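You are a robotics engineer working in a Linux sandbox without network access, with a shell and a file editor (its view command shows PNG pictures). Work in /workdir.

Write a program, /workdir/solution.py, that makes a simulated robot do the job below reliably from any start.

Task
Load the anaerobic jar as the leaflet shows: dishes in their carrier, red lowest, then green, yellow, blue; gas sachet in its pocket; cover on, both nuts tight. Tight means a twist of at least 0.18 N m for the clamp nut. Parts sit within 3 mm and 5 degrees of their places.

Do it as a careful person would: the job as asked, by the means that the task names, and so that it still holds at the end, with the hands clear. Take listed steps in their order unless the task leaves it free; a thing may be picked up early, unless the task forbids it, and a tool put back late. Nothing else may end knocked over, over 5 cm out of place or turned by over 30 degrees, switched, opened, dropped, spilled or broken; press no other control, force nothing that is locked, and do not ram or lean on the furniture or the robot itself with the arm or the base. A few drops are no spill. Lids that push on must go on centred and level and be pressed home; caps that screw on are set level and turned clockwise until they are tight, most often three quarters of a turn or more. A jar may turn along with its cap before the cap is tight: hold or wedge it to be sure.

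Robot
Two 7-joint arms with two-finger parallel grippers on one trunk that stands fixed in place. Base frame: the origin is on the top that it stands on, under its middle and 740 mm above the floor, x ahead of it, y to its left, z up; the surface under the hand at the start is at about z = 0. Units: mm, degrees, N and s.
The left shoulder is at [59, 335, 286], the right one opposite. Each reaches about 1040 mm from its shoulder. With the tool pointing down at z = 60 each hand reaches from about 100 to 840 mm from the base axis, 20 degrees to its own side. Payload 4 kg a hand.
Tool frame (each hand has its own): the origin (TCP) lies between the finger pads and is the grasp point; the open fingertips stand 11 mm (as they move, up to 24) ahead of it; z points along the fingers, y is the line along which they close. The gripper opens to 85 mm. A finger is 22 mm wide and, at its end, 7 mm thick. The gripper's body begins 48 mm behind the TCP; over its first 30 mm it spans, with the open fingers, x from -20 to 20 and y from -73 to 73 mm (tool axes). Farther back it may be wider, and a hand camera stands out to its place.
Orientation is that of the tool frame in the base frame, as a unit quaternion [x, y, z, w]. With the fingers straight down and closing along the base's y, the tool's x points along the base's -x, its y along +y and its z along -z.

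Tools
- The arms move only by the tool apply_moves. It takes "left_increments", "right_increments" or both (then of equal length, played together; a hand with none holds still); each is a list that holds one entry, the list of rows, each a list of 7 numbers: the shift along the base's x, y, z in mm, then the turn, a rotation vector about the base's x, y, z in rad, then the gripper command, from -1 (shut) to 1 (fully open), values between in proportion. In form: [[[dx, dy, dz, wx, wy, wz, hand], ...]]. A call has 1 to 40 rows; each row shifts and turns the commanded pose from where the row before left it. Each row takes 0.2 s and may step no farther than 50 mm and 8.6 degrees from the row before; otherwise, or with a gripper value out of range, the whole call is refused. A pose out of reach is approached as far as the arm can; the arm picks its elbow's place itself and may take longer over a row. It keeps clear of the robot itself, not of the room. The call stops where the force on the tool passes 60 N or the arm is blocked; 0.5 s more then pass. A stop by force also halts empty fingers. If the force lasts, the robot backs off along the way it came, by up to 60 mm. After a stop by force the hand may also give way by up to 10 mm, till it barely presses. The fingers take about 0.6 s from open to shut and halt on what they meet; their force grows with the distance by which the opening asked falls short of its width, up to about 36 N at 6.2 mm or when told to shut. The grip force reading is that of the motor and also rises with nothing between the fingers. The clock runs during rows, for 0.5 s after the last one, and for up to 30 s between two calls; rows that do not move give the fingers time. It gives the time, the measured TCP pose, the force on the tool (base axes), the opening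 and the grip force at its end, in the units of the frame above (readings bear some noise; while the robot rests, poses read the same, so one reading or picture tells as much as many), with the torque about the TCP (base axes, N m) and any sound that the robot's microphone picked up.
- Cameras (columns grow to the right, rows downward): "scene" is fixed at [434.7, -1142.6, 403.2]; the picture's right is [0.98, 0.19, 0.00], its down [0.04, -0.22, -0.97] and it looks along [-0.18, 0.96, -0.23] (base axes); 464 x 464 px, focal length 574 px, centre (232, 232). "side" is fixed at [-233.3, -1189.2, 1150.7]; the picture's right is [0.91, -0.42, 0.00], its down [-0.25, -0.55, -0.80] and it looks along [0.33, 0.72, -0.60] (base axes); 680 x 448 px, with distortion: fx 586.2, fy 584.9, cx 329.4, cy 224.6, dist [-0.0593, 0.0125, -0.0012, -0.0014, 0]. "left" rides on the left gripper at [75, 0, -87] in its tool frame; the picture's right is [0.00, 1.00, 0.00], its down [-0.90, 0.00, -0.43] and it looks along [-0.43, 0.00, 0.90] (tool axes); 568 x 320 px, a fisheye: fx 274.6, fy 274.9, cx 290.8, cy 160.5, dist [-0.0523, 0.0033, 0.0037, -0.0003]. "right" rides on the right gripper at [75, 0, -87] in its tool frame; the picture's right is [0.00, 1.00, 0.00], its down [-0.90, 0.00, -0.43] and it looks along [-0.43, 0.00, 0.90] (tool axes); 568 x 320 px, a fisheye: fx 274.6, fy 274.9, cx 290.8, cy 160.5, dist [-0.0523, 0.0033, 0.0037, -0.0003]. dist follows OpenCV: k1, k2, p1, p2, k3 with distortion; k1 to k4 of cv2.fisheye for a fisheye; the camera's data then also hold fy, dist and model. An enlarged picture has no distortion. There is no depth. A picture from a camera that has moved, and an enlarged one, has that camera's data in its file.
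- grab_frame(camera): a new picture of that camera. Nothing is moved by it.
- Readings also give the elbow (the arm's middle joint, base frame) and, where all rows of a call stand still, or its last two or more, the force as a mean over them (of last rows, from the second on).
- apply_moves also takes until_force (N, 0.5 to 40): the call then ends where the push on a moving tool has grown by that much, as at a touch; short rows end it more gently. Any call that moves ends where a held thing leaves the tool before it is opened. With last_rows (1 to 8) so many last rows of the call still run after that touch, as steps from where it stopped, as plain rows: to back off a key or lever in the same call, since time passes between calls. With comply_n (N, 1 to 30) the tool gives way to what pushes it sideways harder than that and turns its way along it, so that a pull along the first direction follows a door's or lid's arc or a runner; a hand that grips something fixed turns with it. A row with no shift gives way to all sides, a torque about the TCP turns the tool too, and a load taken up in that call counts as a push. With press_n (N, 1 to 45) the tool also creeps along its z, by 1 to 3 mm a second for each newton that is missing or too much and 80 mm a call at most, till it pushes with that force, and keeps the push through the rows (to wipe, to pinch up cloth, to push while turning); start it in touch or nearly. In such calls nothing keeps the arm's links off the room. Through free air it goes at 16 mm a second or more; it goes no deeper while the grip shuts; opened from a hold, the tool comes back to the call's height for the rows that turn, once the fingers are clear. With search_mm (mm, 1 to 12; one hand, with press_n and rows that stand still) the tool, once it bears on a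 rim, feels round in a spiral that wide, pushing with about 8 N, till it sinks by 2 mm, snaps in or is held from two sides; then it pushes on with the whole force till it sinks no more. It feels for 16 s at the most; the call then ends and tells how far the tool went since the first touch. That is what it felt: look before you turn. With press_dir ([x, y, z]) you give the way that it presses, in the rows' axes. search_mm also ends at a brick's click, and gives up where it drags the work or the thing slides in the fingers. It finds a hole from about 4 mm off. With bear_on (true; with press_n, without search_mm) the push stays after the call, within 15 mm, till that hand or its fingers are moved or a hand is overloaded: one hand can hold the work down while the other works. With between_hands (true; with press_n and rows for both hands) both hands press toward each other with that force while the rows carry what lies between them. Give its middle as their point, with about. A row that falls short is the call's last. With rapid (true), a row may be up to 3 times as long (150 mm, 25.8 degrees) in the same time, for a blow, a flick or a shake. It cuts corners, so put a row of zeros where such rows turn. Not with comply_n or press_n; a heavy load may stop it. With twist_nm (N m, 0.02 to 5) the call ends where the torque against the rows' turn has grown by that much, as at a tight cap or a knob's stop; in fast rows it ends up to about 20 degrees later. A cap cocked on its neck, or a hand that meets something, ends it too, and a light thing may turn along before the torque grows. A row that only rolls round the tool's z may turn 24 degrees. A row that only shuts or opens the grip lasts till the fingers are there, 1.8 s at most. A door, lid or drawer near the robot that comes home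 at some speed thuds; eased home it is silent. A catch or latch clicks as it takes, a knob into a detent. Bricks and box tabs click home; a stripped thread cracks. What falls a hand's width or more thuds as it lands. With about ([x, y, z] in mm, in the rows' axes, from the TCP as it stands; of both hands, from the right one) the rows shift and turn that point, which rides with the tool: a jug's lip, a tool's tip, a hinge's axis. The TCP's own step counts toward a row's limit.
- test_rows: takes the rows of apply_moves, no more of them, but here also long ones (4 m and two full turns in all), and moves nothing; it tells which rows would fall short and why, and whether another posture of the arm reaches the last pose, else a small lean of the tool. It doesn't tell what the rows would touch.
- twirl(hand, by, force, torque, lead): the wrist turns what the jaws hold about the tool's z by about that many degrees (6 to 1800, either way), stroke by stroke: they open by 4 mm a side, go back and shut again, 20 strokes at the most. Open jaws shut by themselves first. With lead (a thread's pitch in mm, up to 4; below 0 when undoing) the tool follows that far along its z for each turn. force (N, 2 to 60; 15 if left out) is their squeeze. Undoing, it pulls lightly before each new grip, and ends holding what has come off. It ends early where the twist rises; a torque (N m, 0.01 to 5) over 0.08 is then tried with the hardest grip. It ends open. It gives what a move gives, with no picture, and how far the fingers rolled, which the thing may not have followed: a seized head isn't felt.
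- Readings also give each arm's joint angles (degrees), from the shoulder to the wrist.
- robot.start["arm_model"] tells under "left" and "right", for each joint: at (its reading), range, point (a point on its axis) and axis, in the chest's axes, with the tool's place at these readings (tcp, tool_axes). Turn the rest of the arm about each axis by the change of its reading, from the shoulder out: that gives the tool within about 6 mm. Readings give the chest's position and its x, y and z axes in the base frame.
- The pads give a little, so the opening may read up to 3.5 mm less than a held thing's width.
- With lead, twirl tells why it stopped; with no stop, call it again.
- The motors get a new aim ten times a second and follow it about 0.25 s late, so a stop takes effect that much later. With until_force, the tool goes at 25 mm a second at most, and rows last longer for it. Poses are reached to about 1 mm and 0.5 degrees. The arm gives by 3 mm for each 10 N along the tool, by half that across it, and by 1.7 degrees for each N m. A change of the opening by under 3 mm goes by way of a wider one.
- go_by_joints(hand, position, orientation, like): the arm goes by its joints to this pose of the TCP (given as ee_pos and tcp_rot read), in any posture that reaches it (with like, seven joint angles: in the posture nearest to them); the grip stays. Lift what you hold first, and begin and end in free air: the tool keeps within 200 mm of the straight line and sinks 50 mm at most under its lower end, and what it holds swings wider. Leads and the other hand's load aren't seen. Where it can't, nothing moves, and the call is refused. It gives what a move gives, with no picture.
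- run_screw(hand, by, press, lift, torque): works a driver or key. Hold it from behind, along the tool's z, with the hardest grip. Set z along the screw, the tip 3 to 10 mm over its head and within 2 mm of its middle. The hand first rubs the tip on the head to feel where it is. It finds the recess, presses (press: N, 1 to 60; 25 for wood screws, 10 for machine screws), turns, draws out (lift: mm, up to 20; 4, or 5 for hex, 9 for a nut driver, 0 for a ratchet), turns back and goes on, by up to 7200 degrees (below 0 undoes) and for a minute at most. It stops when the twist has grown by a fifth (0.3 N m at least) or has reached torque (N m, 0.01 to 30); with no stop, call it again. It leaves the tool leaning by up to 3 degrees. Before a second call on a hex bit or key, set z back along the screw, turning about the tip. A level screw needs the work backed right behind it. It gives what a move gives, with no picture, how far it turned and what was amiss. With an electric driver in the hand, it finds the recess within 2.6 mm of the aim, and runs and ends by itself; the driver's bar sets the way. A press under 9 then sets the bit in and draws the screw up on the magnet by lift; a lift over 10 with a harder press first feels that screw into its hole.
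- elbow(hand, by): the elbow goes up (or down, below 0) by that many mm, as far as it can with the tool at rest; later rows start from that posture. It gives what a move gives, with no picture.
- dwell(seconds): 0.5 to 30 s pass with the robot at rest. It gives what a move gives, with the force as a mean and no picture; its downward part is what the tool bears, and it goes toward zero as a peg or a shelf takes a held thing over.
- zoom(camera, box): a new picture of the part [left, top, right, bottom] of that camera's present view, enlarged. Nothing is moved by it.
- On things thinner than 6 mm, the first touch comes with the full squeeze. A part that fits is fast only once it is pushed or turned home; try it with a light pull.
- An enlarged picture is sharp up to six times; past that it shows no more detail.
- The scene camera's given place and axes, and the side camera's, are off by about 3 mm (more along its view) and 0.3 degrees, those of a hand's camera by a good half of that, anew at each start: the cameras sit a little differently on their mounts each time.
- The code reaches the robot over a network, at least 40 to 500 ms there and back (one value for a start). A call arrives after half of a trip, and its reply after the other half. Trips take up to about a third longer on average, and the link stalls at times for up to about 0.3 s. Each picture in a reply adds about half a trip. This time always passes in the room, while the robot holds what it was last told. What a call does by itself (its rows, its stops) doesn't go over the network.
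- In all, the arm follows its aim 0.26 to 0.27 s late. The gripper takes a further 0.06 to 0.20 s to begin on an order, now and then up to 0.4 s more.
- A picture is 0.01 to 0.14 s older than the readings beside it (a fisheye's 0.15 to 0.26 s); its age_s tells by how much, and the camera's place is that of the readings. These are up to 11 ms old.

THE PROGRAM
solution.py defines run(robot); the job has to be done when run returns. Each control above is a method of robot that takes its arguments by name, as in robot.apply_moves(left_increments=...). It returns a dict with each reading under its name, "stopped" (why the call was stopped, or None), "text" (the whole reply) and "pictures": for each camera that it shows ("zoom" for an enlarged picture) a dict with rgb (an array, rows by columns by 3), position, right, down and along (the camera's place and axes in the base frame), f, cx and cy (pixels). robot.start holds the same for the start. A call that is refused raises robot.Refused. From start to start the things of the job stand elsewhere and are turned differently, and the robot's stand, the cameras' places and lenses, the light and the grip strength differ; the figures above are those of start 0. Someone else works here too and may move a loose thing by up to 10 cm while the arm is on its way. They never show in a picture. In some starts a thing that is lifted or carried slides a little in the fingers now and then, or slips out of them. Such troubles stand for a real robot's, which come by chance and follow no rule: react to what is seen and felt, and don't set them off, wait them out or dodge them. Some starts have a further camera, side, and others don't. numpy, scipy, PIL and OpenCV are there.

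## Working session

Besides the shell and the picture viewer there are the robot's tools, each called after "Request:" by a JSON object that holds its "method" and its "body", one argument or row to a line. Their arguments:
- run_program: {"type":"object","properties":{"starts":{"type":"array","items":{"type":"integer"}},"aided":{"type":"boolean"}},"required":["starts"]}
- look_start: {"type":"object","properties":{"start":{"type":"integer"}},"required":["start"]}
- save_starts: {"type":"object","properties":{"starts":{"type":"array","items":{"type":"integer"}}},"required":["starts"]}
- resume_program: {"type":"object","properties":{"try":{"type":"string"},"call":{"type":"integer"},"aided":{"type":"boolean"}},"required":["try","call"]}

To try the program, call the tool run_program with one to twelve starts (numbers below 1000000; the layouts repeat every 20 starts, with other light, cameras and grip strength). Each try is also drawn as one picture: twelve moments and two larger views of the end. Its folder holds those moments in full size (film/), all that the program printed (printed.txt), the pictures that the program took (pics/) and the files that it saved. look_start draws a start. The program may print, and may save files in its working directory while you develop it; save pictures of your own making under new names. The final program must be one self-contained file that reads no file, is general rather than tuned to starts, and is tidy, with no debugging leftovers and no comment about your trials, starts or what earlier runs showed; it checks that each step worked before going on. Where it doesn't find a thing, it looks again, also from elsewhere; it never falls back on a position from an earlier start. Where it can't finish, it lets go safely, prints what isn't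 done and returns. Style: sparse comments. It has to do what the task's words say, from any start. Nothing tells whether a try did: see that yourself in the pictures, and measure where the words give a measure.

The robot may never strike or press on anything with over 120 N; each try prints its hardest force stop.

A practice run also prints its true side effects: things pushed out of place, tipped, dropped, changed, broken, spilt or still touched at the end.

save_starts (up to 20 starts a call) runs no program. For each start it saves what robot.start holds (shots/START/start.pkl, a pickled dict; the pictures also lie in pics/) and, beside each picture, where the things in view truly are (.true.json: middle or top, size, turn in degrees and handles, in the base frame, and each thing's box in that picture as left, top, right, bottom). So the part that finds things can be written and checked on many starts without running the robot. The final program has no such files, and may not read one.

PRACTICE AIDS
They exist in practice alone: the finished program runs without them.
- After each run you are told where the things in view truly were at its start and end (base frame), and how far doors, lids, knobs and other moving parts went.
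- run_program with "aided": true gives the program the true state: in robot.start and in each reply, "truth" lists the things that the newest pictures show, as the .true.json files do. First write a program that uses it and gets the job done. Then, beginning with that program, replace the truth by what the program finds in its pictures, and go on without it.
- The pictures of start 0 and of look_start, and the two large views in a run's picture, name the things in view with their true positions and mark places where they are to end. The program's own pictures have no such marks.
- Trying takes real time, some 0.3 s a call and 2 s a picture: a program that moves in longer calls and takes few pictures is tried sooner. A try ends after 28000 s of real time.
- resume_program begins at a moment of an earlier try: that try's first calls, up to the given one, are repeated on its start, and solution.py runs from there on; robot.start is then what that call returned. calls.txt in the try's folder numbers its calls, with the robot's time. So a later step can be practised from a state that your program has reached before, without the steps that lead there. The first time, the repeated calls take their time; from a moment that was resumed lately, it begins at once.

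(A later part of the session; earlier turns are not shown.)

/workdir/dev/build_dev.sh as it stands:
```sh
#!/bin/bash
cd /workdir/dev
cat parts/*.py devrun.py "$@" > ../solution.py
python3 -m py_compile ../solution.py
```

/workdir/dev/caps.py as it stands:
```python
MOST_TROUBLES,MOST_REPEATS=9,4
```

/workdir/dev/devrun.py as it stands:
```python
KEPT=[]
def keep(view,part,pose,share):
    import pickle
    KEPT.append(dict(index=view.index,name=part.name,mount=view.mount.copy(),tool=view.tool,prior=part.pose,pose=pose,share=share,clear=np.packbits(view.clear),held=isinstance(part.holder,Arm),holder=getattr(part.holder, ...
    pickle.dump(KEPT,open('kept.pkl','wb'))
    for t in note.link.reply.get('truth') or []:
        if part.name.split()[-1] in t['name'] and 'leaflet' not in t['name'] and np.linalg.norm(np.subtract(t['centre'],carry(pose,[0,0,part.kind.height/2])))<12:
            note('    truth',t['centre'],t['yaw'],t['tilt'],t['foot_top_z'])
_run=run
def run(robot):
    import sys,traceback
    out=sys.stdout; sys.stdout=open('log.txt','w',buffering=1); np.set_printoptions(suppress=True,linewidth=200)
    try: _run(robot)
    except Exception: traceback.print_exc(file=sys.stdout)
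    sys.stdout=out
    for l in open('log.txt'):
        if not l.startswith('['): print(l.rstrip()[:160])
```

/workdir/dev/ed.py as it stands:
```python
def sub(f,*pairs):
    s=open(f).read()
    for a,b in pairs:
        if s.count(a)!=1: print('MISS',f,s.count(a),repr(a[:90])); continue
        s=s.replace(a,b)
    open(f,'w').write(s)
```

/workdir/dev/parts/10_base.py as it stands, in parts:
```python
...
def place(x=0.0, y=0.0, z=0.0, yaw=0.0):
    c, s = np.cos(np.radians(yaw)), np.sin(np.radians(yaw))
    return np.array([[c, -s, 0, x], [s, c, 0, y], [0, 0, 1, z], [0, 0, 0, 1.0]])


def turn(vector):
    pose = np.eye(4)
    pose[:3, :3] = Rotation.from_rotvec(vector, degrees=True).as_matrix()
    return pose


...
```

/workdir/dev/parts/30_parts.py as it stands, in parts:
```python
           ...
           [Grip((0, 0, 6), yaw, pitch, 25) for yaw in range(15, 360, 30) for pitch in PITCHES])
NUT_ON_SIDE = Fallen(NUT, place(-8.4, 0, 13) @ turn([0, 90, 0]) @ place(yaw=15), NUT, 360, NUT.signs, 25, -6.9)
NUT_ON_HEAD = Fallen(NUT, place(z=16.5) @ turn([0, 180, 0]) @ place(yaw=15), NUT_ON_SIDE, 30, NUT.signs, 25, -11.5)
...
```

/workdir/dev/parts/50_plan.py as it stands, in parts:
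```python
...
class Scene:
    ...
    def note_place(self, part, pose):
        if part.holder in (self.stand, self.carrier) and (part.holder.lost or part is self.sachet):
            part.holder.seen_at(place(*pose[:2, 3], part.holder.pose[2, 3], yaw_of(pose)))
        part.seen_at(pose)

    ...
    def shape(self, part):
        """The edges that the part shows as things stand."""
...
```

```bash
cd /workdir/dev; cat mock.py; cat dv.py | head -80; cat drop_test.py
```

```text
import sys,pickle,json,os,time,random,numpy as np
from scipy.spatial.transform import Rotation as R
os.makedirs(f'/tmp/mock{os.getpid()}',exist_ok=True); os.chdir(f'/tmp/mock{os.getpid()}')
G={}; exec(compile(open('/workdir/solution.py').read(),'solution.py','exec'),G)
globals().update({k:G[k] for k in 'place inverse apart yaw_of carry drum Part at_height'.split()})
TRUTH=json.load(open('/workdir/dev/truth.json')); CHAOS=float(os.environ.get('CHAOS',0))
NAMES={'jar':'jar','carrier':'carrier','red dish':'red','green dish':'green','yellow dish':'yellow','blue dish':'blue','sachet stand':'sachet','cover':'cover','first nut':'nut1','second nut':'nut2'}
W=dict(dish=56.2,carrier=10.9,sachet=39.9,cover=27.9,nut=26)
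class Hand:
    def __init__(s,m,side): s.m,s.side=m,side
    @property
    def pose(s):
        T=np.eye(4); T[:3,3]=s.m.s[s.side+'_ee_pos']; T[:3,:3]=R.from_quat(s.m.s[s.side+'_tcp_rot']).as_matrix(); return T
class Mock:
    class Refused(Exception): pass
    def __init__(s,i):
        s.start=pickle.load(open(f'/workdir/shots/{i%20}/start.pkl','rb')); s.s={k:v for k,v in s.start.items() if k not in('pictures','arm_model')}; s.pics=0; s.T=T=TRUTH[str(i%20)]
        s.w=G['Scene']([]); s.by={p.name:p for p in s.w.parts}; s.hands={k:Hand(s,k) for k in('left','right')}; s.rng=random.Random(i); s.thread={}; s.events=[]
        for n,k in NAMES.items(): s.by[n].offset=place(*T[k][:2],0,T[k][2])
    def support(s,p):
        w=s.w; P=p.pose; best=(0,None)
        if p in w.dishes and apart(P,w.carrier.pose)<9: best=(w.carrier.pose[2,3]+3+15*len(w.riders(w.carrier)),w.carrier)
        if p is w.sachet and apart(P,w.stand.pose)<5: best=(5,w.stand)
        if apart(P,w.jar.pose)<90: best=(136.3 if p in w.nuts else 118 if p is w.cover else 8,w.jar)
        return best
    def drop(s,p):
        z,h=s.support(p); P=p.pose; p.holder=None; p.offset=place(*P[:2,3],z,yaw_of(P)); p.pass_to(h)
        if p in s.w.nuts and h: s.thread[p]=133.5; p.offset[2,3]=133.5
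    def apply_moves(s,**k):
        stop=t0=None
        for side,h in s.hands.items():
            rows=k.get(side+'_increments',[[]])[0]; assert len(rows)<=40
            for r in rows:
                assert np.linalg.norm(r[:3])<=50 and np.degrees(np.linalg.norm(r[3:6]))<=(24 if not any(r[:2]) else 8.6) and abs(r[6])<=1,r
                s.s[side+'_ee_pos']=list(np.add(s.s[side+'_ee_pos'],r[:3])); s.s[side+'_tcp_rot']=list((R.from_rotvec(r[3:6])*R.from_quat(s.s[side+'_tcp_rot'])).as_quat())
                s.s['time']+=max(0.2,np.linalg.norm(r[:3])/25 if 'until_force' in k else 0); s.s[side+'_wrist_torque']=[0,0,0]
                p=next((p for p in s.w.parts if p.holder is h),None)
                if r[6]>-1:
                    s.s[side+'_width']=(r[6]+1)*42.5
                    if p: s.drop(p)
                elif not p:
                    c=[q for q in s.w.parts if q.kind.grips and min(np.linalg.norm((q.pose@g.pose-h.pose)[:3,3]) for g in q.kind.grips[:12])<13]
                    s.s[side+'_width']=W[c[-1].name.split()[-1]] if c else 0
                    if c and c[-1] in s.thread:
                        n=c[-1]; s.thread[n]+=np.degrees(r[5])/360; n.offset=at_height(n.offset@place(yaw=np.degrees(r[5])),max(127,s.thread[n])); tq=max(0,127-s.thread[n])*2; t0=tq if t0 is None else t0; s.s[side+'_wrist_torque']=[0,0,tq]
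                        if tq-t0>k.get('twist_nm',9): stop='twist'; break
                    elif c: c[-1].pass_to(h)
                elif r[2]<0 and 'until_force' in k and p.pose[2,3]<s.support(p)[0]:
                    s.s[side+'_ee_pos'][2]+=s.support(p)[0]-p.pose[2,3]; stop='force'; break
                elif r[2]>10 and p is not s.w.sachet and s.rng.random()<CHAOS*0.04 and s.support(p)[1] is None:
                    s.drop(p); s.s[side+'_width']=0; stop='left'; s.events.append('slip '+p.name); break
            if len(rows)>8 and s.rng.random()<CHAOS*0.02:
                p=s.rng.choice([p for p in s.w.parts if p.holder is None])
                for _ in range(30):
                    P=place(s.rng.uniform(-70,70),s.rng.uniform(-70,70))@p.pose@place(yaw=s.rng.uniform(-30,30))
                    if 120<P[0,3]<470 and abs(P[1,3])<300 and all(apart(P,q.pose)>q.kind.radius+p.kind.radius+25 for q in s.w.parts if q is not p and q.holder is None): p.offset=P; s.events.append('moved '+p.name); break
            s.s[side+'_ft_force']=[0,0,k.get('press_n',0)]
        s.s['time']+=0.8; return s.reply(stop)
    def reply(s,stop=None):
        for a in s.job.arms: s.s[a.side+'_elbow']=a.posture(s.hands[a.side].pose)[0]
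        return dict(s.s,stopped=stop)
    def go_by_joints(s,hand,position,orientation,like): s.s[hand+'_ee_pos']=position; s.s[hand+'_tcp_rot']=orientation; s.s['time']+=4; return s.reply()
    def elbow(s,**k): return s.reply()
    def test_rows(s,**k): return {'every row is in reach':1}
    def zoom(s,camera,box=(0,0,5,5)):
        s.pics+=1; assert 0<=box[0]<box[2]<=568 and 0<=box[1]<box[3]<=320,box
        T=s.hands[camera].pose; p=dict(rgb=np.zeros((8,8,3)),position=T[:3,:3]@[75,0,-87]+T[:3,3],right=T[:3,1],down=T[:3,:3]@[-.9024,0,-.4309],along=T[:3,:3]@[-.4309,0,.9024],f=300,cx=284,cy=284)
        return {'pictures':{'zoom':p,camera:p}}
    grab_frame=zoom
def match(self,view,part,spread,turned,free=None,bare=False):
    self.scene.shape(part,bare)(np.array([50.,60,200]))
    if part.name=='stud': return True
    for q in m.w.parts:
        if q.kind is part.kind and np.linalg.norm((q.pose-part.pose)[:3,3])<spread+3:
            P=min(q.twins(q.pose),key=lambda t:abs(G['wrap'](yaw_of(t)-yaw_of(part.pose))))
            if abs(G['wrap'](yaw_of(P)-yaw_of(part.pose)))<turned+6: self.scene.note_place(part,P); return True
    return False
class Chart:
    def __init__(s,v): pass
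    def candidates(s,signs,lift=0): return [(1.0,place(*p.pose[:2,3]+[2,-3])) for p in m.w.parts if p.kind.signs and p.kind.signs[0]==signs[0] and abs(p.pose[2,3]-lift)<6]
    def surroundings(s,parts):
        pts=[drum(r,330,at) for at,r in G['ROBOT_COLUMNS']]
        if 'leaflet' in m.T: pts.append(carry(place(*m.T['leaflet'][:2],0,m.T['leaflet'][2]),[(x,-99-float(os.environ.get('NEAR',0))+150*t,15+265*t) for x in np.arange(-215,216,10) for t in np.linspace(0,1,30)]))
        if os.environ.get('PESS'):
            L=m.T.get('leaflet',[710,0,-90]); pts.append(carry(place(*L[:2],0,L[2]),[(x,y,z) for x in np.arange(-215,216,10) for y in (-99,-60,-20) for z in range(0,346,15)]))
            pts.append([(x,y,z) for x in (575,610,650) for y in range(-540,-250,10) for z in range(0,346,15)])
            pts.append([(x,530,z) for x in range(0,720,10) for z in range(0,346,15)])
        return np.vstack(pts)
G['Hands'].match=match; G['Chart']=Chart; G['fit']=lambda v,e,p,*a,**k:(p,0.9); G['keep']=lambda *a:0
init=G['Job'].__init__
def ini(self,robot): init(self,robot); robot.job=self
G['Job'].__init__=ini
for i in map(int,sys.argv[1:]):
    m=Mock(i); t=time.time(); print('==',i); G['run'](m); L=open('log.txt').read(); os.system(f'cp log.txt /tmp/mocklog{i}.txt')
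    ok=all(d.holder is m.w.carrier and abs(yaw_of(d.offset))<3 for d in m.w.dishes) and all(p.holder is m.w.jar for p in (m.w.carrier,m.w.sachet,m.w.cover,*m.w.nuts)) and all(v<126.9 for v in m.thread.values())
    print('  ',ok,round(m.s['time']),'s',m.pics,'pics',m.job.link.count,'calls',L.count('detour'),'detours',L.count('carrier first'),round(time.time()-t),m.events)
import json,glob,os,sys,pickle
from PIL import Image, ImageDraw
_here=os.path.dirname(os.path.abspath(__file__))
for _f in sorted(glob.glob(_here+'/parts/*.py')): exec(compile(open(_f).read(),_f,'exec'))
np.set_printoptions(suppress=True,linewidth=200,precision=2)
TRUTH={int(k):v for k,v in json.load(open(_here+'/truth.json')).items()}
def loadview(f,mount=None,opening=85.0):
    f=f.replace('.png','')
    p=json.load(open(f+'.json')); p['rgb']=np.array(Image.open(f+'.png').convert('RGB'))
    cam=place(*p['position']); cam[:3,:3]=np.column_stack([p[k] for k in ('right','down','along')])
    rel=place(75,0,-87); rel[:3,:3]=np.column_stack([[0,1,0],[-0.9024,0,-0.4309],[-0.4309,0,0.9024]])
    v=View(p,np.zeros(6) if mount is None else mount,cam@inverse(rel),opening); v.name=f; return v
def overlay(view,shape,pose,up=1,col=(0,255,0)):
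    im=Image.fromarray(view.rgb.astype(np.uint8)); im=im.resize((im.size[0]*up,im.size[1]*up),Image.BICUBIC); d=ImageDraw.Draw(im)
    e,px,n,s=drawn(view,shape,pose)
    for u in (px+0.5)*up-0.5: d.rectangle([u[0],u[1],u[0]+1,u[1]+1],fill=col)
    return im
def grid(ims,out,cols=3,size=None):
    if size: ims=[i.resize((size,int(size*i.size[1]/i.size[0])),Image.LANCZOS) for i in ims]
    w=max(i.size[0] for i in ims); h=max(i.size[1] for i in ims)
    M=Image.new('RGB',(w*cols,h*((len(ims)+cols-1)//cols)))
    for k,i in enumerate(ims): M.paste(i,(k%cols*w,k//cols*h))
    M.save(out)
def show(p): return np.r_[p[:3,3],yaw_of(p),tilt_of(p)]
def ortho(view,pose,z,x0,x1,y0,y1,res,ticks=10):
    U,V=np.meshgrid(np.arange(x0,x1,res),np.arange(y1,y0,-res))
    im=Image.fromarray(view.sample(view.project(carry(pose,np.stack([U,V,np.full_like(U,z)],-1)))).clip(0,255).astype(np.uint8))
    d=ImageDraw.Draw(im)
    if ticks:
        for x in np.arange(np.ceil(x0/ticks)*ticks,x1,ticks):
            d.text(((x-x0)/res,0),str(int(x)),fill=(255,255,0))
            for y in np.arange(np.ceil(y0/ticks)*ticks,y1,ticks): d.rectangle([(x-x0)/res,(y1-y)/res,(x-x0)/res+1,(y1-y)/res+1],fill=(0,255,0))
        for y in np.arange(np.ceil(y0/ticks)*ticks,y1,ticks): d.text((0,(y1-y)/res),str(int(y)),fill=(255,255,0))
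    return im
def geofit(views,make,g0,pose,free=FLAT,ranges=(2,1,0.7,0.5),mounts=()):
    # make(g) -> shape; fits the geometry dict too
    keys=list(g0); g=dict(g0); free=list(free)
    for w in ranges:
        data=[]
        for v in views:
            eye=carry(inverse(pose),v.camera[:3,3]); E=make(g)(eye)
            tagged=np.column_stack([E,np.arange(len(E))])
            pts,found,n,st=trace(v,lambda e:E,pose,w)
            idx=[int(np.argmin(np.abs(E[:,:3]-p).sum(1))) for p in pts]
            D=[]
            for k in keys:
                for eps in (1e-4,-1e-4):
                    E2=make({**g,k:g[k]+eps})(eye)
                    if len(E2)==len(E): break
                D.append((E2[idx,:3]-E[idx,:3])/eps)
            data.append((v,pts,np.array(D).reshape(len(keys),len(pts),3),found,n,st))
        def res(x):
            c=np.zeros(6); c[free]=x[:len(free)]; P=pose@shift(c); dg=x[len(free):len(free)+len(keys)]; out=[]
            ms=x[len(free)+len(keys):].reshape(-1,6)
            for v,pts,D,found,n,st in data:
                m=next((ms[i] for i,mm in enumerate(mounts) if mm is v.mount),None)
                out.append(np.sum((v.project(carry(P,pts+np.tensordot(dg,D,1)),m)-found)*n,1)*np.sqrt(st))
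            return np.concatenate(out)
        x0=np.r_[np.zeros(len(free)+len(keys)),np.ravel(mounts)]
        prior=np.r_[np.full(len(free)+len(keys),0.05),np.tile([.3,.3,.3,3,3,3],len(mounts))]
        Jm=np.column_stack([(res(x0+0.01*e)-res(x0))/0.01 for e in np.eye(len(x0))]); x=x0
        for wd in w*np.array([1,.7,.5,.3,.25,.25,.25]):
            m=res(x); Wt=Jm.T/(1+(m/wd)**2)**2
            x=x-np.linalg.solve(Wt@Jm+np.diag(prior**2),Wt@m+prior**2*x)
        class r: pass
        r.x=x; r.fun=res(x)
        c=np.zeros(6); c[free]=r.x[:len(free)]; pose=pose@shift(c)
        for i,k in enumerate(keys): g[k]+=r.x[len(free)+i]
        for i,m in enumerate(mounts): m[:]=r.x[len(free)+len(keys):].reshape(-1,6)[i]
    print('pose',show(pose),'mad',np.median(np.abs(r.fun)).round(3),{k:round(float(v),2) for k,v in g.items()},*mounts)
    return pose,g
def shots(d): return sorted([f for f in glob.glob(d+'/pics/*.png') if not os.path.basename(f).startswith('000_')],key=lambda f:int(os.path.basename(f).split('_')[0]))
def kept(run):
    d=glob.glob(f'{_here}/../runs/{run:03d}_*')[0] if isinstance(run,int) else f'{_here}/../runs/{run}'
    out=[]
    for k in pickle.load(open(d+'/kept.pkl','rb')):
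        fs=shots(d)[k['index']-1:k['index']]
        if not fs: continue
        v=loadview(fs[0],k['mount']); v.tool=k['tool']; v.clear=np.unpackbits(k['clear'])[:v.clear.size].reshape(v.clear.shape)
        k['view']=v; k['run']=os.path.basename(d); out.append(k)
T3={'jar': [348.0, -30.0, -172.0], 'carrier': [137.7, -24.8, 130.0], 'red dish': [374.0, 326.0, -109.0], 'green dish': [264.0, 164.0, -3.0], 'yellow dish': [25.0, 175.0, 38.0], 'blue dish': [211.0, -234.0, -66.0], 'sachet stand': [167.0, -338.0, -95.0], 'cover': [378.0, -325.0, -56.0], 'first nut': [307.0, 102.0, -165.0], 'second nut': [154.0, 71.0, 120.0]}
def _run(robot):
    job=Job(robot); sc=job.scene
    for p in sc.parts:
        if p.name in T3: p.offset=place(*T3[p.name][:2],0,T3[p.name][2]); p.lost=False
    sc.surroundings=np.vstack([drum(r,330,at) for at,r in ROBOT_COLUMNS])
    job.begin()
    for a in job.arms: job.calibrate(a)
    def truth(part,near):
        ts=[t for t in job.link.reply.get('truth') or [] if part.name.split()[-1]==t['name'].split()[-1]]
        return min(ts,key=lambda t:np.linalg.norm(np.subtract(t['centre'][:2],near)),default=None)
    rng=np.random.default_rng(5)
    for part,n,spot in ((sc.sachet,1,(290,-170)),(sc.nuts[0],6,(450,180)),(sc.nuts[1],6,(250,260))):
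        for k in range(n):
            pl=Planner(sc,part); move=max(pl.takes(part.pose,part.kind.grips),key=lambda m:m.score-m.grip.cost+(m.arm.outward*spot[1]>0))
            job.pick(move,part); arm=move.arm
            way=np.r_[unit(rng.normal(size=2)),0]
            start=max((job.above(arm,place(*(np.array(spot)-45*way[:2]),0,yw)@place(*-arm.pose[:2,3])@arm.pose,CRUISE if k%3!=2 else 70) for yw in range(0,360,30)),key=arm.reach)
            job.travel(arm,start)
            v=16 if k%3==1 else 8
            g=2*(part.grip.width+20)/85-1
            rows=[[*map(float,way*v),0,0,0,-1.0]]*1+[[*map(float,way*v),0,0,0,g]]*3+[[0.0]*6+[g]]*8
            arm.grip=g; arm.play(rows)
            part.holder=None; part.offset=place(*spot)
            job.go(arm,[at_height(arm.pose,260)])
            job.picture(arm); t=truth(part,spot); note('DROP',part.name,k,'from',start,t)
            if t is None: break
            part.offset=place(*t['centre'][:2],0,t['yaw'])
            if t['tilt']>8:
                kind=part.kind; part.kind=Kind(None,[drum(55 if kind is SACHET else 14,16)],360)
                for a,pose in job.viewpoints(part,job.arms)[:30:6]:
                    job.travel(a,pose); view=job.close_up(a,part,14); keep(view,part,part.pose,1.0); note('pic',view.index,truth(part,spot))
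                break
    job.survey()
    sc.stand.kind=Kind(None,[drum(40,30)],360)
    for a,pose in job.viewpoints(sc.stand,job.arms)[:12:6]:
        job.travel(a,pose); view=job.close_up(a,sc.stand,8); keep(view,sc.stand,sc.stand.pose,1.0)
```

```bash
cd /workdir/dev; python3 - <<'E'
from ed import sub
sub('mock.py',
("""def match(self,view,part,spread,turned,free=None,bare=False):
    self.scene.shape(part,bare)(np.array([50.,60,200]))""","""def match(self,view,part,spread,turned,free=None):
    self.scene.shape(part)(np.array([50.,60,200]))"""),
("if q.kind is part.kind and np.linalg","if q.kind in part.guises and np.linalg"),
("self.scene.note_place(part,P); return True","part.kind=q.kind; self.scene.note_place(part,P); return True"))
sub('parts/30_parts.py',("place(-8.4, 0, 13) @ turn([0, 90, 0])","place(-8.4, 0, 12.6) @ turn([0, 90, 0])"))
E
./build_dev.sh caps.py; (timeout 500 python3 mock.py 0 1 2 3 4 5 6 7 8 9 > /tmp/m_a.txt 2>&1 &  timeout 500 python3 mock.py 10 11 12 13 14 15 16 17 18 19 > /tmp/m_b.txt 2>&1; wait); cat /tmp/m_a.txt /tmp/m_b.txt
```

```text
== 0
The jar is loaded and closed.
   True 893 s 74 pics 573 calls 3 detours 0 12 []
== 1
The jar is loaded and closed.
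   True 898 s 72 pics 568 calls 2 detours 0 10 []
== 2
The jar is loaded and closed.
   True 923 s 74 pics 585 calls 3 detours 0 14 []
== 3
The jar is loaded and closed.
   True 852 s 70 pics 543 calls 1 detours 0 10 []
== 4
The jar is loaded and closed.
   True 930 s 74 pics 588 calls 3 detours 0 10 []
== 5
The jar is loaded and closed.
   True 888 s 72 pics 562 calls 2 detours 0 11 []
== 6
The jar is loaded and closed.
   True 939 s 74 pics 590 calls 2 detours 1 13 []
== 7
The jar is loaded and closed.
   True 921 s 74 pics 582 calls 3 detours 0 14 []
== 8
The jar is loaded and closed.
   True 957 s 76 pics 604 calls 4 detours 0 12 []
== 9
The jar is loaded and closed.
   True 870 s 70 pics 552 calls 1 detours 0 10 []
== 10
The jar is loaded and closed.
   True 874 s 70 pics 552 calls 1 detours 0 14 []
== 11
The jar is loaded and closed.
   True 924 s 74 pics 584 calls 3 detours 0 16 []
== 12
The jar is loaded and closed.
   True 845 s 70 pics 543 calls 1 detours 0 11 []
== 13
The jar is loaded and closed.
   True 934 s 76 pics 598 calls 4 detours 0 15 []
== 14
The jar is loaded and closed.
   True 899 s 70 pics 561 calls 0 detours 1 11 []
== 15
The jar is loaded and closed.
   True 944 s 74 pics 593 calls 3 detours 0 14 []
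== 16
The jar is loaded and closed.
   True 878 s 72 pics 561 calls 2 detours 0 14 []
== 17
The jar is loaded and closed.
   True 935 s 76 pics 597 calls 4 detours 0 13 []
== 18
The jar is loaded and closed.
   True 816 s 70 pics 531 calls 1 detours 0 9 []
== 19
The jar is loaded and closed.
   True 808 s 68 pics 523 calls 0 detours 0 8 []
```

```bash
cd /workdir/dev; ./build_dev.sh; (CHAOS=1 timeout 550 python3 mock.py 0 1 2 3 4 5 6 7 8 9 > /tmp/m_a.txt 2>&1 & CHAOS=1 timeout 550 python3 mock.py 10 11 12 13 14 15 16 17 18 19 > /tmp/m_b.txt 2>&1; wait); cat /tmp/m_a.txt /tmp/m_b.txt | cut -c1-220
```

```text
== 0
Trying again: the red dish slipped out of the fingers.
Trying again: the green dish slipped out of the fingers.
Trying again: the yellow dish slipped out of the fingers.
Trying again: the yellow dish slipped out of the fingers.
Trying again: the blue dish slipped out of the fingers.
Trying again: the blue dish slipped out of the fingers.
Trying again: the cover slipped out of the fingers.
Trying again: the first nut slipped out of the fingers.
The jar is loaded and closed.
   True 1416 s 156 pics 974 calls 5 detours 0 16 ['slip red dish', 'moved second nut', 'slip green dish', 'moved first nut', 'slip yellow dish', 'slip yellow dish', 'slip blue dish', 'slip blue dish', 'moved sachet stand
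== 1
Trying again: the green dish slipped out of the fingers.
Trying again: the first nut slipped out of the fingers.
Trying again: the second nut slipped out of the fingers.
The jar is loaded and closed.
   True 1121 s 106 pics 737 calls 3 detours 0 13 ['moved second nut', 'slip green dish', 'moved second nut', 'slip first nut', 'slip second nut']
== 2
Trying again: the blue dish slipped out of the fingers.
Trying again: the blue dish slipped out of the fingers.
Trying again: the carrier slipped out of the fingers.
Trying again: the green dish slipped out of the fingers.
Trying again: the jar is not where it was expected.
The jar is loaded and closed.
   True 1566 s 162 pics 1052 calls 3 detours 0 22 ['slip blue dish', 'slip blue dish', 'slip carrier', 'slip green dish', 'moved carrier', 'moved sachet stand', 'moved jar']
== 3
Trying again: not found: second nut.
Trying again: the carrier slipped out of the fingers.
Trying again: the green dish slipped out of the fingers.
Trying again: the yellow dish slipped out of the fingers.
Trying again: the cover is not where it was expected.
The jar is loaded and closed.
   True 1501 s 155 pics 1003 calls 1 detours 0 22 ['moved second nut', 'slip carrier', 'slip green dish', 'moved cover', 'moved carrier', 'slip yellow dish', 'moved cover']
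== 4
Trying again: the yellow dish slipped out of the fingers.
Trying again: the yellow dish slipped out of the fingers.
Trying again: the yellow dish slipped out of the fingers.
Trying again: the cover is not where it was expected.
Trying again: the first nut is not where it was expected.
Trying again: the first nut slipped out of the fingers.
Trying again: the fingers are not on the second nut.
Trying again: the jar is not where it was expected.
Trying again: the jar is not where it was expected.
Trying again: the second nut does not get tight.
The jar is loaded and closed.
   True 1638 s 171 pics 1137 calls 7 detours 0 26 ['slip yellow dish', 'slip yellow dish', 'slip yellow dish', 'moved cover', 'moved first nut', 'slip first nut', 'moved jar', 'moved jar']
== 5
Trying again: the green dish is not where it was expected.
Trying again: the yellow dish slipped out of the fingers.
The jar is loaded and closed.
   True 1019 s 94 pics 660 calls 2 detours 0 13 ['moved green dish', 'slip yellow dish', 'moved sachet stand', 'moved sachet stand']
== 6
Trying again: not found: sachet stand.
Trying again: the carrier slipped out of the fingers.
Trying again: the carrier is not where it was expected.
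Trying again: not found: carrier.
Trying again: the red dish slipped out of the fingers.
Trying again: the yellow dish slipped out of the fingers.
Trying again: the cover slipped out of the fingers.
Trying again: the second nut is not where it was expected.
Trying again: the fingers are not on the second nut.
Trying again: the jar is not where it was expected.
The jar is loaded and closed.
   True 1544 s 179 pics 1061 calls 3 detours 3 25 ['moved sachet stand', 'slip carrier', 'moved blue dish', 'moved carrier', 'slip red dish', 'slip yellow dish', 'slip cover', 'moved first nut', 'moved second nut', 'move
== 7
Trying again: the green dish slipped out of the fingers.
Trying again: the first nut has been moved.
Trying again: the second nut slipped out of the fingers.
The jar is loaded and closed.
   True 1076 s 97 pics 693 calls 4 detours 0 14 ['slip green dish', 'moved first nut', 'slip second nut']
== 8
Trying again: the green dish slipped out of the fingers.
Trying again: the green dish slipped out of the fingers.
Trying again: the blue dish slipped out of the fingers.
The jar is loaded and closed.
   True 1171 s 107 pics 758 calls 5 detours 0 15 ['moved yellow dish', 'slip green dish', 'slip green dish', 'slip blue dish']
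== 9
Trying again: not found: carrier.
Trying again: the green dish slipped out of the fingers.
Trying again: the blue dish slipped out of the fingers.
The jar is loaded and closed.
   True 1057 s 104 pics 699 calls 1 detours 0 11 ['moved carrier', 'moved first nut', 'moved cover', 'slip green dish', 'moved cover', 'slip blue dish', 'moved sachet stand', 'moved sachet stand', 'moved sachet stand']
== 10
Trying again: the red dish is not where it was expected.
Trying again: the blue dish slipped out of the fingers.
Trying again: the second nut is not where it was expected.
The jar is loaded and closed.
   True 1071 s 104 pics 697 calls 1 detours 0 11 ['moved red dish', 'slip blue dish', 'moved second nut', 'moved second nut']
== 11
Trying again: the carrier is not where it was expected.
Trying again: the red dish slipped out of the fingers.
Trying again: the red dish slipped out of the fingers.
Trying again: the red dish slipped out of the fingers.
Trying again: the red dish slipped out of the fingers.
Trying again: the first nut is not where it was expected.
The jar is loaded and closed.
   True 1293 s 131 pics 852 calls 6 detours 0 20 ['moved carrier', 'slip red dish', 'slip red dish', 'slip red dish', 'slip red dish', 'moved yellow dish', 'moved first nut', 'moved first nut']
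== 12
Trying again: not found: blue dish.
Trying again: the carrier slipped out of the fingers.
Trying again: the second nut has been moved.
Trying again: the second nut slipped out of the fingers.
Trying again: the second nut is not where it was expected.
Trying again: the second nut is not where it was expected.
Trying again: the second nut is not where it was expected.
Trying again: the second nut is not where it was expected.
Trying again: the second nut is not where it was expected.
Not done: the second nut is not in its place; the first nut is not tight; the second nut is not tight.
   False 1299 s 174 pics 925 calls 1 detours 0 19 ['moved blue dish', 'moved sachet stand', 'moved jar', 'slip carrier', 'moved second nut', 'moved jar', 'slip second nut', 'moved jar']
== 13
Trying again: the green dish slipped out of the fingers.
Trying again: the green dish slipped out of the fingers.
Trying again: the yellow dish slipped out of the fingers.
Trying again: the first nut slipped out of the fingers.
Trying again: the fingers are not on the first nut.
Trying again: the second nut slipped out of the fingers.
Trying again: the second nut has been moved.
Trying again: the second nut slipped out of the fingers.
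Trying again: the second nut slipped out of the fingers.
Trying again: the jar is not where it was expected.
Trying again: the first nut does not get tight.
The jar is loaded and closed.
   True 1696 s 161 pics 1163 calls 4 detours 0 23 ['moved yellow dish', 'slip green dish', 'slip green dish', 'slip yellow dish', 'slip first nut', 'moved jar', 'slip second nut', 'moved second nut', 'slip second nut', '
== 14
Trying again: the green dish slipped out of the fingers.
Trying again: the blue dish slipped out of the fingers.
Trying again: the cover slipped out of the fingers.
Trying again: the fingers are not on the second nut.
Trying again: the jar is not where it was expected.
Trying again: the jar is not where it was expected.
Trying again: the second nut does not get tight.
Trying again: the jar is not where it was expected.
The jar is loaded and closed.
   True 1489 s 146 pics 1013 calls 0 detours 1 23 ['slip green dish', 'moved first nut', 'slip blue dish', 'slip cover', 'moved sachet stand', 'moved jar', 'moved jar', 'moved jar', 'moved sachet stand']
== 15
Trying again: the red dish slipped out of the fingers.
Trying again: the blue dish is not where it was expected.
Trying again: the sachet is not where it was expected.
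Trying again: the first nut slipped out of the fingers.
The jar is loaded and closed.
   True 1184 s 118 pics 778 calls 6 detours 0 16 ['moved jar', 'slip red dish', 'moved blue dish', 'moved blue dish', 'moved sachet stand', 'slip first nut', 'moved sachet stand']
== 16
Trying again: not found: yellow dish.
Trying again: the red dish slipped out of the fingers.
Trying again: the first nut slipped out of the fingers.
Trying again: the first nut slipped out of the fingers.
Trying again: the jar is not where it was expected.
Trying again: the jar is not where it was expected.
The jar is loaded and closed.
   True 1241 s 144 pics 859 calls 2 detours 0 19 ['moved yellow dish', 'moved blue dish', 'moved jar', 'slip red dish', 'slip first nut', 'slip first nut', 'moved jar', 'moved jar']
== 17
Trying again: the red dish slipped out of the fingers.
Trying again: the green dish slipped out of the fingers.
Trying again: the jar is not where it was expected.
Trying again: the sachet is not where it was expected.
Trying again: the sachet is not where it was expected.
Trying again: the sachet is not where it was expected.
Trying again: the sachet is not where it was expected.
Trying again: the sachet is not where it was expected.
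Not done: the sachet is not in its place; the cover is not in its place; the first nut is not in its place; the second nut is not in its place; the first nut is
   False 919 s 139 pics 666 calls 3 detours 0 10 ['slip red dish', 'slip green dish', 'moved first nut', 'moved jar', 'moved first nut']
== 18
Trying again: the red dish slipped out of the fingers.
Trying again: the blue dish slipped out of the fingers.
Trying again: the fingers are not on the first nut.
Trying again: the second nut is not where it was expected.
Trying again: the second nut slipped out of the fingers.
The jar is loaded and closed.
   True 1121 s 115 pics 750 calls 2 detours 0 14 ['slip red dish', 'slip blue dish', 'moved sachet stand', 'moved second nut', 'moved jar', 'moved jar', 'slip second nut', 'moved sachet stand']
== 19
Trying again: the green dish slipped out of the fingers.
Trying again: the yellow dish slipped out of the fingers.
Trying again: the carrier is not where it was expected.
Trying again: the yellow dish slipped out of the fingers.
Trying again: the yellow dish slipped out of the fingers.
Trying again: the carrier slipped out of the fingers.
Trying again: the red dish slipped out of the fingers.
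Trying again: the second nut is not where it was expected.
Trying again: the jar is not where it was expected.
The jar is loaded and closed.
   True 1689 s 194 pics 1163 calls 2 detours 0 21 ['slip green dish', 'slip yellow dish', 'moved carrier', 'slip yellow dish', 'slip yellow dish', 'slip carrier', 'slip red dish', 'moved carrier', 'moved second nut', 'mo
```

```bash
cd /workdir/dev; grep -vE "elbow" /tmp/mocklog17.txt | tail -90 | cut -c1-200 | head -70; echo ......; grep -vE "elbow| at \[" /tmp/mocklog12.txt | tail -60 | cut -c1-200
```

```text
[307 439s]   lower 26.0 off [0.0, 0.0, 26.0] [-0.0, 0.0, -0.0] [0.0, 0.0, 0.0] 56.2
[308 441s]   lower 4 off [0.0, 0.0, 4.0] [-0.0, 0.0, -0.0] [0.0, 0.0, 0.0] 56.2
[309 443s]    STOP apply_moves force
[309 443s]   lower -6 off [0.0, 0.0, 0.0] [-0.0, 0.0, -0.0] [0.0, 0.0, 0.0] 56.2
[309 443s] left yellow dish 0.0
[313 448s] seated yellow dish [-0.0, 0.0, 0.0, -0.0, 0.0]
[313 448s] plan blue dish -1.0 None
[313 448s] detour 0.85 ('left', 0) [160.0, -120.0, 0.0, -150.0, 0.0]
[320 460s] grip at [62.0, -112.0, 23.79, 116.0, 0.0] err [0.0, 0.0, 0.0] [-0.0, 0.0, 0.0]
[321 461s] closed 56.2 [0.0, 0.0, 0.0] 0.1 [62.0, -112.0, 23.79, 116.0, 0.0]
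[326 470s] in hand blue dish pic 62 moved [0.0, 0.0, 0.0] [0.0, 0.0, 0.0] share 0.9
[327 472s]   lower 8 off [0.0, 0.0, 8.0] [-0.0, 0.0, 0.0] [0.0, 0.0, 0.0] 56.2
[328 474s]   lower 2.5 off [0.0, 0.0, 2.5] [0.0, 0.0, -0.0] [0.0, 0.0, 0.0] 56.2
[329 475s]    STOP apply_moves force
[329 475s]   lower -6 off [0.0, 0.0, -0.0] [0.0, 0.0, -0.0] [0.0, 0.0, 0.0] 56.2
[331 478s] plan blue dish 0.89 ('left', 0)
[338 490s] grip at [163.0, -125.2, 23.79, 120.0, 0.0] err [0.0, 0.0, 0.0] [0.0, 0.0, -0.0]
[339 491s] closed 56.2 [0.0, 0.0, 0.0] 0.1 [163.0, -125.2, 23.79, 120.0, 0.0]
[340 492s] aim blue dish [0.0, 0.0, 48.0, -0.0, 0.0] [2.74]
[347 503s] in hand blue dish pic 65 moved [0.0, 0.0, 0.0] [-0.0, 0.0, -0.0] share 0.9
[350 507s]   lower 25.0 off [0.0, 0.0, 25.0] [-0.0, 0.0, -0.0] [0.0, 0.0, 0.0] 56.2
[351 509s]   lower 19.5 off [0.0, 0.0, 19.5] [-0.0, 0.0, -0.0] [0.0, 0.0, 0.0] 56.2
[352 511s]   lower 11.0 off [0.0, 0.0, 11.0] [-0.0, 0.0, -0.0] [0.0, 0.0, 0.0] 56.2
[353 512s]   lower 4 off [0.0, 0.0, 4.0] [-0.0, 0.0, -0.0] [0.0, 0.0, 0.0] 56.2
[354 513s]    STOP apply_moves force
[354 513s]   lower -6 off [0.0, 0.0, 0.0] [-0.0, 0.0, -0.0] [0.0, 0.0, 0.0] 56.2
[354 513s] left blue dish 0.0
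[358 518s] seated blue dish [0.0, 0.0, 0.0, -0.0, 0.0]
[358 518s] plan carrier 0.93 ('left', 0)
[365 528s] grip at [434.84, 327.58, 106.5, -78.0, 0.0] err [0.0, 0.0, -0.0] [0.0, 0.0, 0.0]
[366 529s] closed 10.9 [0.0, 0.0, 0.0] 0.1 [434.84, 327.58, 106.5, -78.0, 0.0]
[367 530s] aim carrier [0.0, -14.2, 8.0, -0.0, 0.0] [2.87]
[374 540s] in hand carrier pic 69 moved [0.0, 0.0, 0.0] [-0.0, -0.0, -0.0] share 0.9
[376 547s]   lower 15 off [0.0, 0.0, 15.0] [-0.0, 0.0, -0.0] [0.0, 0.0, 0.0] 10.9
[377 549s]   lower 9.5 off [0.0, -0.0, 9.5] [-0.0, 0.0, 0.0] [0.0, 0.0, 0.0] 10.9
[378 550s]   lower 3 off [0.0, -0.0, 3.0] [-0.0, 0.0, 0.0] [0.0, 0.0, 0.0] 10.9
[379 552s]    STOP apply_moves force
[379 552s]   lower -6 off [0.0, -0.0, 0.0] [-0.0, 0.0, 0.0] [0.0, 0.0, 0.0] 10.9
[379 552s] left carrier 0.0
[383 557s] seated carrier [-0.0, -0.0, 0.0, 0.0, 0.0]
[383 557s] seated blue dish [0.0, 0.0, 0.0, -0.0, 0.0]
[383 557s] plan sachet 0.84 ('right', 0)
[393 574s] grip at [304.85, -165.35, 110.69, 167.0, 0.0] err [0.0, 0.0, 0.0] [0.0, 0.0, -0.0]
[394 575s] closed 39.9 [0.0, 0.0, 0.0] 0.1 [304.85, -165.35, 110.69, 167.0, 0.0]
[395 577s] aim sachet [0.0, 39.0, 8.0, -0.0, 0.0] [2.61, 0.86]
[402 585s] in hand sachet pic 73 moved [0.0, 0.0, 0.0] [-0.0, -0.0, -0.0] share 0.9
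[404 590s]   lower 61 off [0.0, 0.0, 61.0] [0.0, 0.0, -0.0] [0.0, 0.0, 0.0] 39.9
[405 591s]   lower 55.5 off [0.0, -0.0, 55.5] [0.0, 0.0, -0.0] [0.0, 0.0, 0.0] 39.9
[406 593s]   lower 47 off [0.0, -0.0, 47.0] [0.0, 0.0, -0.0] [0.0, 0.0, 0.0] 39.9
[407 596s]   lower 4 off [0.0, -0.0, 4.0] [0.0, 0.0, -0.0] [0.0, 0.0, 0.0] 39.9
[408 598s]    STOP apply_moves force
[408 598s]   lower -6 off [0.0, -0.0, -0.0] [0.0, 0.0, -0.0] [0.0, 0.0, 0.0] 39.9
[408 598s] left sachet -0.0
Trying again: the jar is not where it was expected.
[453 650s] guesses jar [(1.0, [447.03971004063663, -29.148191554860276])]
[453 650s] guesses cover [(1.0, [463.0, -309.0])]
[453 650s] guesses first nut [(1.0, [348.7662741712704, 149.14613336089874])]
[453 650s] guesses second nut [(1.0, [180.0, -298.0])]
[453 650s] guesses sachet stand [(1.0, [301.0, -167.0])]
[459 656s] plan sachet 0.75 ('left', 14)
Trying again: the sachet is not where it was expected.
[501 706s] guesses jar [(1.0, [447.03971004063663, -29.148191554860276])]
[501 706s] guesses cover [(1.0, [463.0, -309.0])]
[501 706s] guesses first nut [(1.0, [348.7662741712704, 149.14613336089874])]
[501 706s] guesses second nut [(1.0, [180.0, -298.0])]
[501 706s] guesses sachet stand [(1.0, [301.0, -167.0])]
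[504 709s] plan sachet 0.75 ('left', 14)
Trying again: the sachet is not where it was expected.
[549 767s] guesses jar [(1.0, [447.03971004063663, -29.148191554860276])]
[549 767s] guesses cover [(1.0, [463.0, -309.0])]
......
[568 799s] aim cover [0.0, 0.0, 118.0, -0.0, 0.0] [3.0, 3.0]
[574 807s] in hand cover pic 105 moved [0.0, 0.0, 0.0] [0.0, 0.0, -0.0] share 0.9
[576 809s]   lower 28.0 off [0.0, 0.0, 28.0] [-0.0, 0.0, -0.0] [0.0, 0.0, 0.0] 27.9
[577 810s]   lower 22.5 off [0.0, 0.0, 22.5] [-0.0, 0.0, -0.0] [0.0, 0.0, 0.0] 27.9
[578 812s]   lower 14.0 off [0.0, 0.0, 14.0] [-0.0, 0.0, -0.0] [0.0, 0.0, 0.0] 27.9
[579 814s]   lower 4 off [0.0, 0.0, 4.0] [-0.0, 0.0, -0.0] [0.0, 0.0, 0.0] 27.9
[580 815s]    STOP apply_moves force
[580 815s]   lower -6 off [0.0, 0.0, 0.0] [-0.0, 0.0, -0.0] [0.0, 0.0, 0.0] 27.9
[580 815s] left cover 0.0
[584 819s] seated cover [0.0, 0.0, 0.0, -0.0, 0.0]
[584 819s] plan first nut 0.89 ('left', 0)
[595 841s] closed 26.0 [0.0, 0.0, 0.0] 0.0 [471.0, -140.0, 30.1, 33.0, 0.0]
[596 842s] aim first nut [83.0, 0.0, 127.0, -0.0, 0.0] [2.76, 2.76]
[607 858s] in hand first nut pic 110 moved [0.0, 0.0, 0.0] [-0.0, 0.0, -0.0] share 0.9
[609 860s]   lower 19.0 off [0.0, -0.0, 19.0] [0.0, -0.0, -0.0] [0.0, 0.0, 0.0] 26.0
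[610 861s]   lower 13.5 off [0.0, -0.0, 13.5] [0.0, -0.0, -0.0] [0.0, 0.0, 0.0] 26.0
[611 863s]    STOP apply_moves force
[611 863s]   lower 5.0 off [0.0, -0.0, 9.3] [0.0, -0.0, -0.0] [0.0, 0.0, 0.0] 26.0
[611 863s] left first nut 9.3
[612 870s] first stroke [388.04, 5.3, 134.8, 0.28, 0.0] [0.0, 0.0, 0.0] [0.0, 0.0, 0.0]
[620 884s] screw 5.8 turned 240 [388.04, 5.3, 162.93, 15.28, 0.0] 26.0 [0.0, 0.0, 0.0] [0.0, 0.0, 0.0]
[625 893s] screw 5.2 turned 240 [388.04, 5.3, 162.26, 15.28, 0.0] 26.0 [0.0, 0.0, 0.0] [0.0, 0.0, 0.0]
[630 902s] screw 4.5 turned 240 [388.04, 5.3, 161.6, 15.28, 0.0] 26.0 [0.0, 0.0, 0.0] [0.0, 0.0, 0.0]
[635 911s] screw 3.8 turned 240 [388.04, 5.3, 160.93, 15.28, 0.0] 26.0 [0.0, 0.0, 0.0] [0.0, 0.0, 0.0]
[640 920s] screw 3.2 turned 240 [388.04, 5.3, 160.26, 15.28, 0.0] 26.0 [0.0, 0.0, 0.0] [0.0, 0.0, 0.0]
[645 929s] screw 2.5 turned 240 [388.04, 5.3, 159.6, 15.28, 0.0] 26.0 [0.0, 0.0, 0.0] [0.0, 0.0, 0.0]
[650 938s] screw 1.8 turned 240 [388.04, 5.3, 158.93, 15.28, 0.0] 26.0 [0.0, 0.0, 0.0] [0.0, 0.0, 0.0]
[655 947s] screw 1.2 turned 240 [388.04, 5.3, 158.26, 15.28, 0.0] 26.0 [0.0, 0.0, 0.0] [0.0, 0.0, 0.0]
[660 957s] screw 0.5 turned 240 [388.04, 5.3, 157.6, 15.28, 0.0] 26.0 [0.0, 0.0, 0.0] [0.0, 0.0, 0.0]
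[665 968s]    STOP apply_moves twist
[665 968s] screw -0.1 turned 204 [388.04, 5.3, 157.03, 51.28, 0.0] 26.0 [0.0, 0.0, 0.0] [0.0, 0.0, 0.13]
[667 970s] plan second nut 0.89 ('left', 0)
Trying again: the second nut has been moved.
[672 982s] plan second nut 0.89 ('left', 0)
[679 991s] closed 26.0 [0.0, 0.0, 0.0] 0.0 [469.24, -13.93, 30.1, -158.11, 0.0]
[680 992s] aim second nut [-83.0, 0.0, 127.0, -0.0, 0.0] [2.76, 2.76]
[682 994s]    STOP apply_moves left
Trying again: the second nut slipped out of the fingers.
[715 1037s] guesses jar [(1.0, [311.1633531493934, -15.92922872682455])]
[715 1037s] guesses second nut [(1.0, [471.2449729623456, -16.9274470470466]), (1.0, [471.2449729623456, -16.9274470470466]), (1.0, [471.2449729623456, -16.9274470470466])]
[715 1037s] guesses sachet stand [(1.0, [187.34239125941443, -267.39232913053223])]
[721 1043s] plan second nut 0.89 ('left', 0)
Trying again: the second nut is not where it was expected.
[765 1098s] guesses jar [(1.0, [311.1633531493934, -15.92922872682455])]
[765 1098s] guesses sachet stand [(1.0, [187.34239125941443, -267.39232913053223])]
[768 1101s] plan second nut 0.89 ('left', 0)
Trying again: the second nut is not where it was expected.
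[812 1156s] guesses jar [(1.0, [258.4142387219689, -24.899438069514545])]
[812 1156s] guesses sachet stand [(1.0, [187.34239125941443, -267.39232913053223])]
[815 1159s] plan second nut 0.89 ('left', 0)
Trying again: the second nut is not where it was expected.
[859 1214s] guesses jar [(1.0, [258.4142387219689, -24.899438069514545])]
[859 1214s] guesses sachet stand [(1.0, [187.34239125941443, -267.39232913053223])]
[862 1217s] plan second nut 0.89 ('left', 0)
Trying again: the second nut is not where it was expected.
[906 1272s] guesses jar [(1.0, [258.4142387219689, -24.899438069514545])]
[906 1272s] guesses sachet stand [(1.0, [187.34239125941443, -267.39232913053223])]
[909 1275s] plan second nut 0.89 ('left', 0)
Trying again: the second nut is not where it was expected.
Not done: the second nut is not in its place; the first nut is not tight; the second nut is not tight.
```

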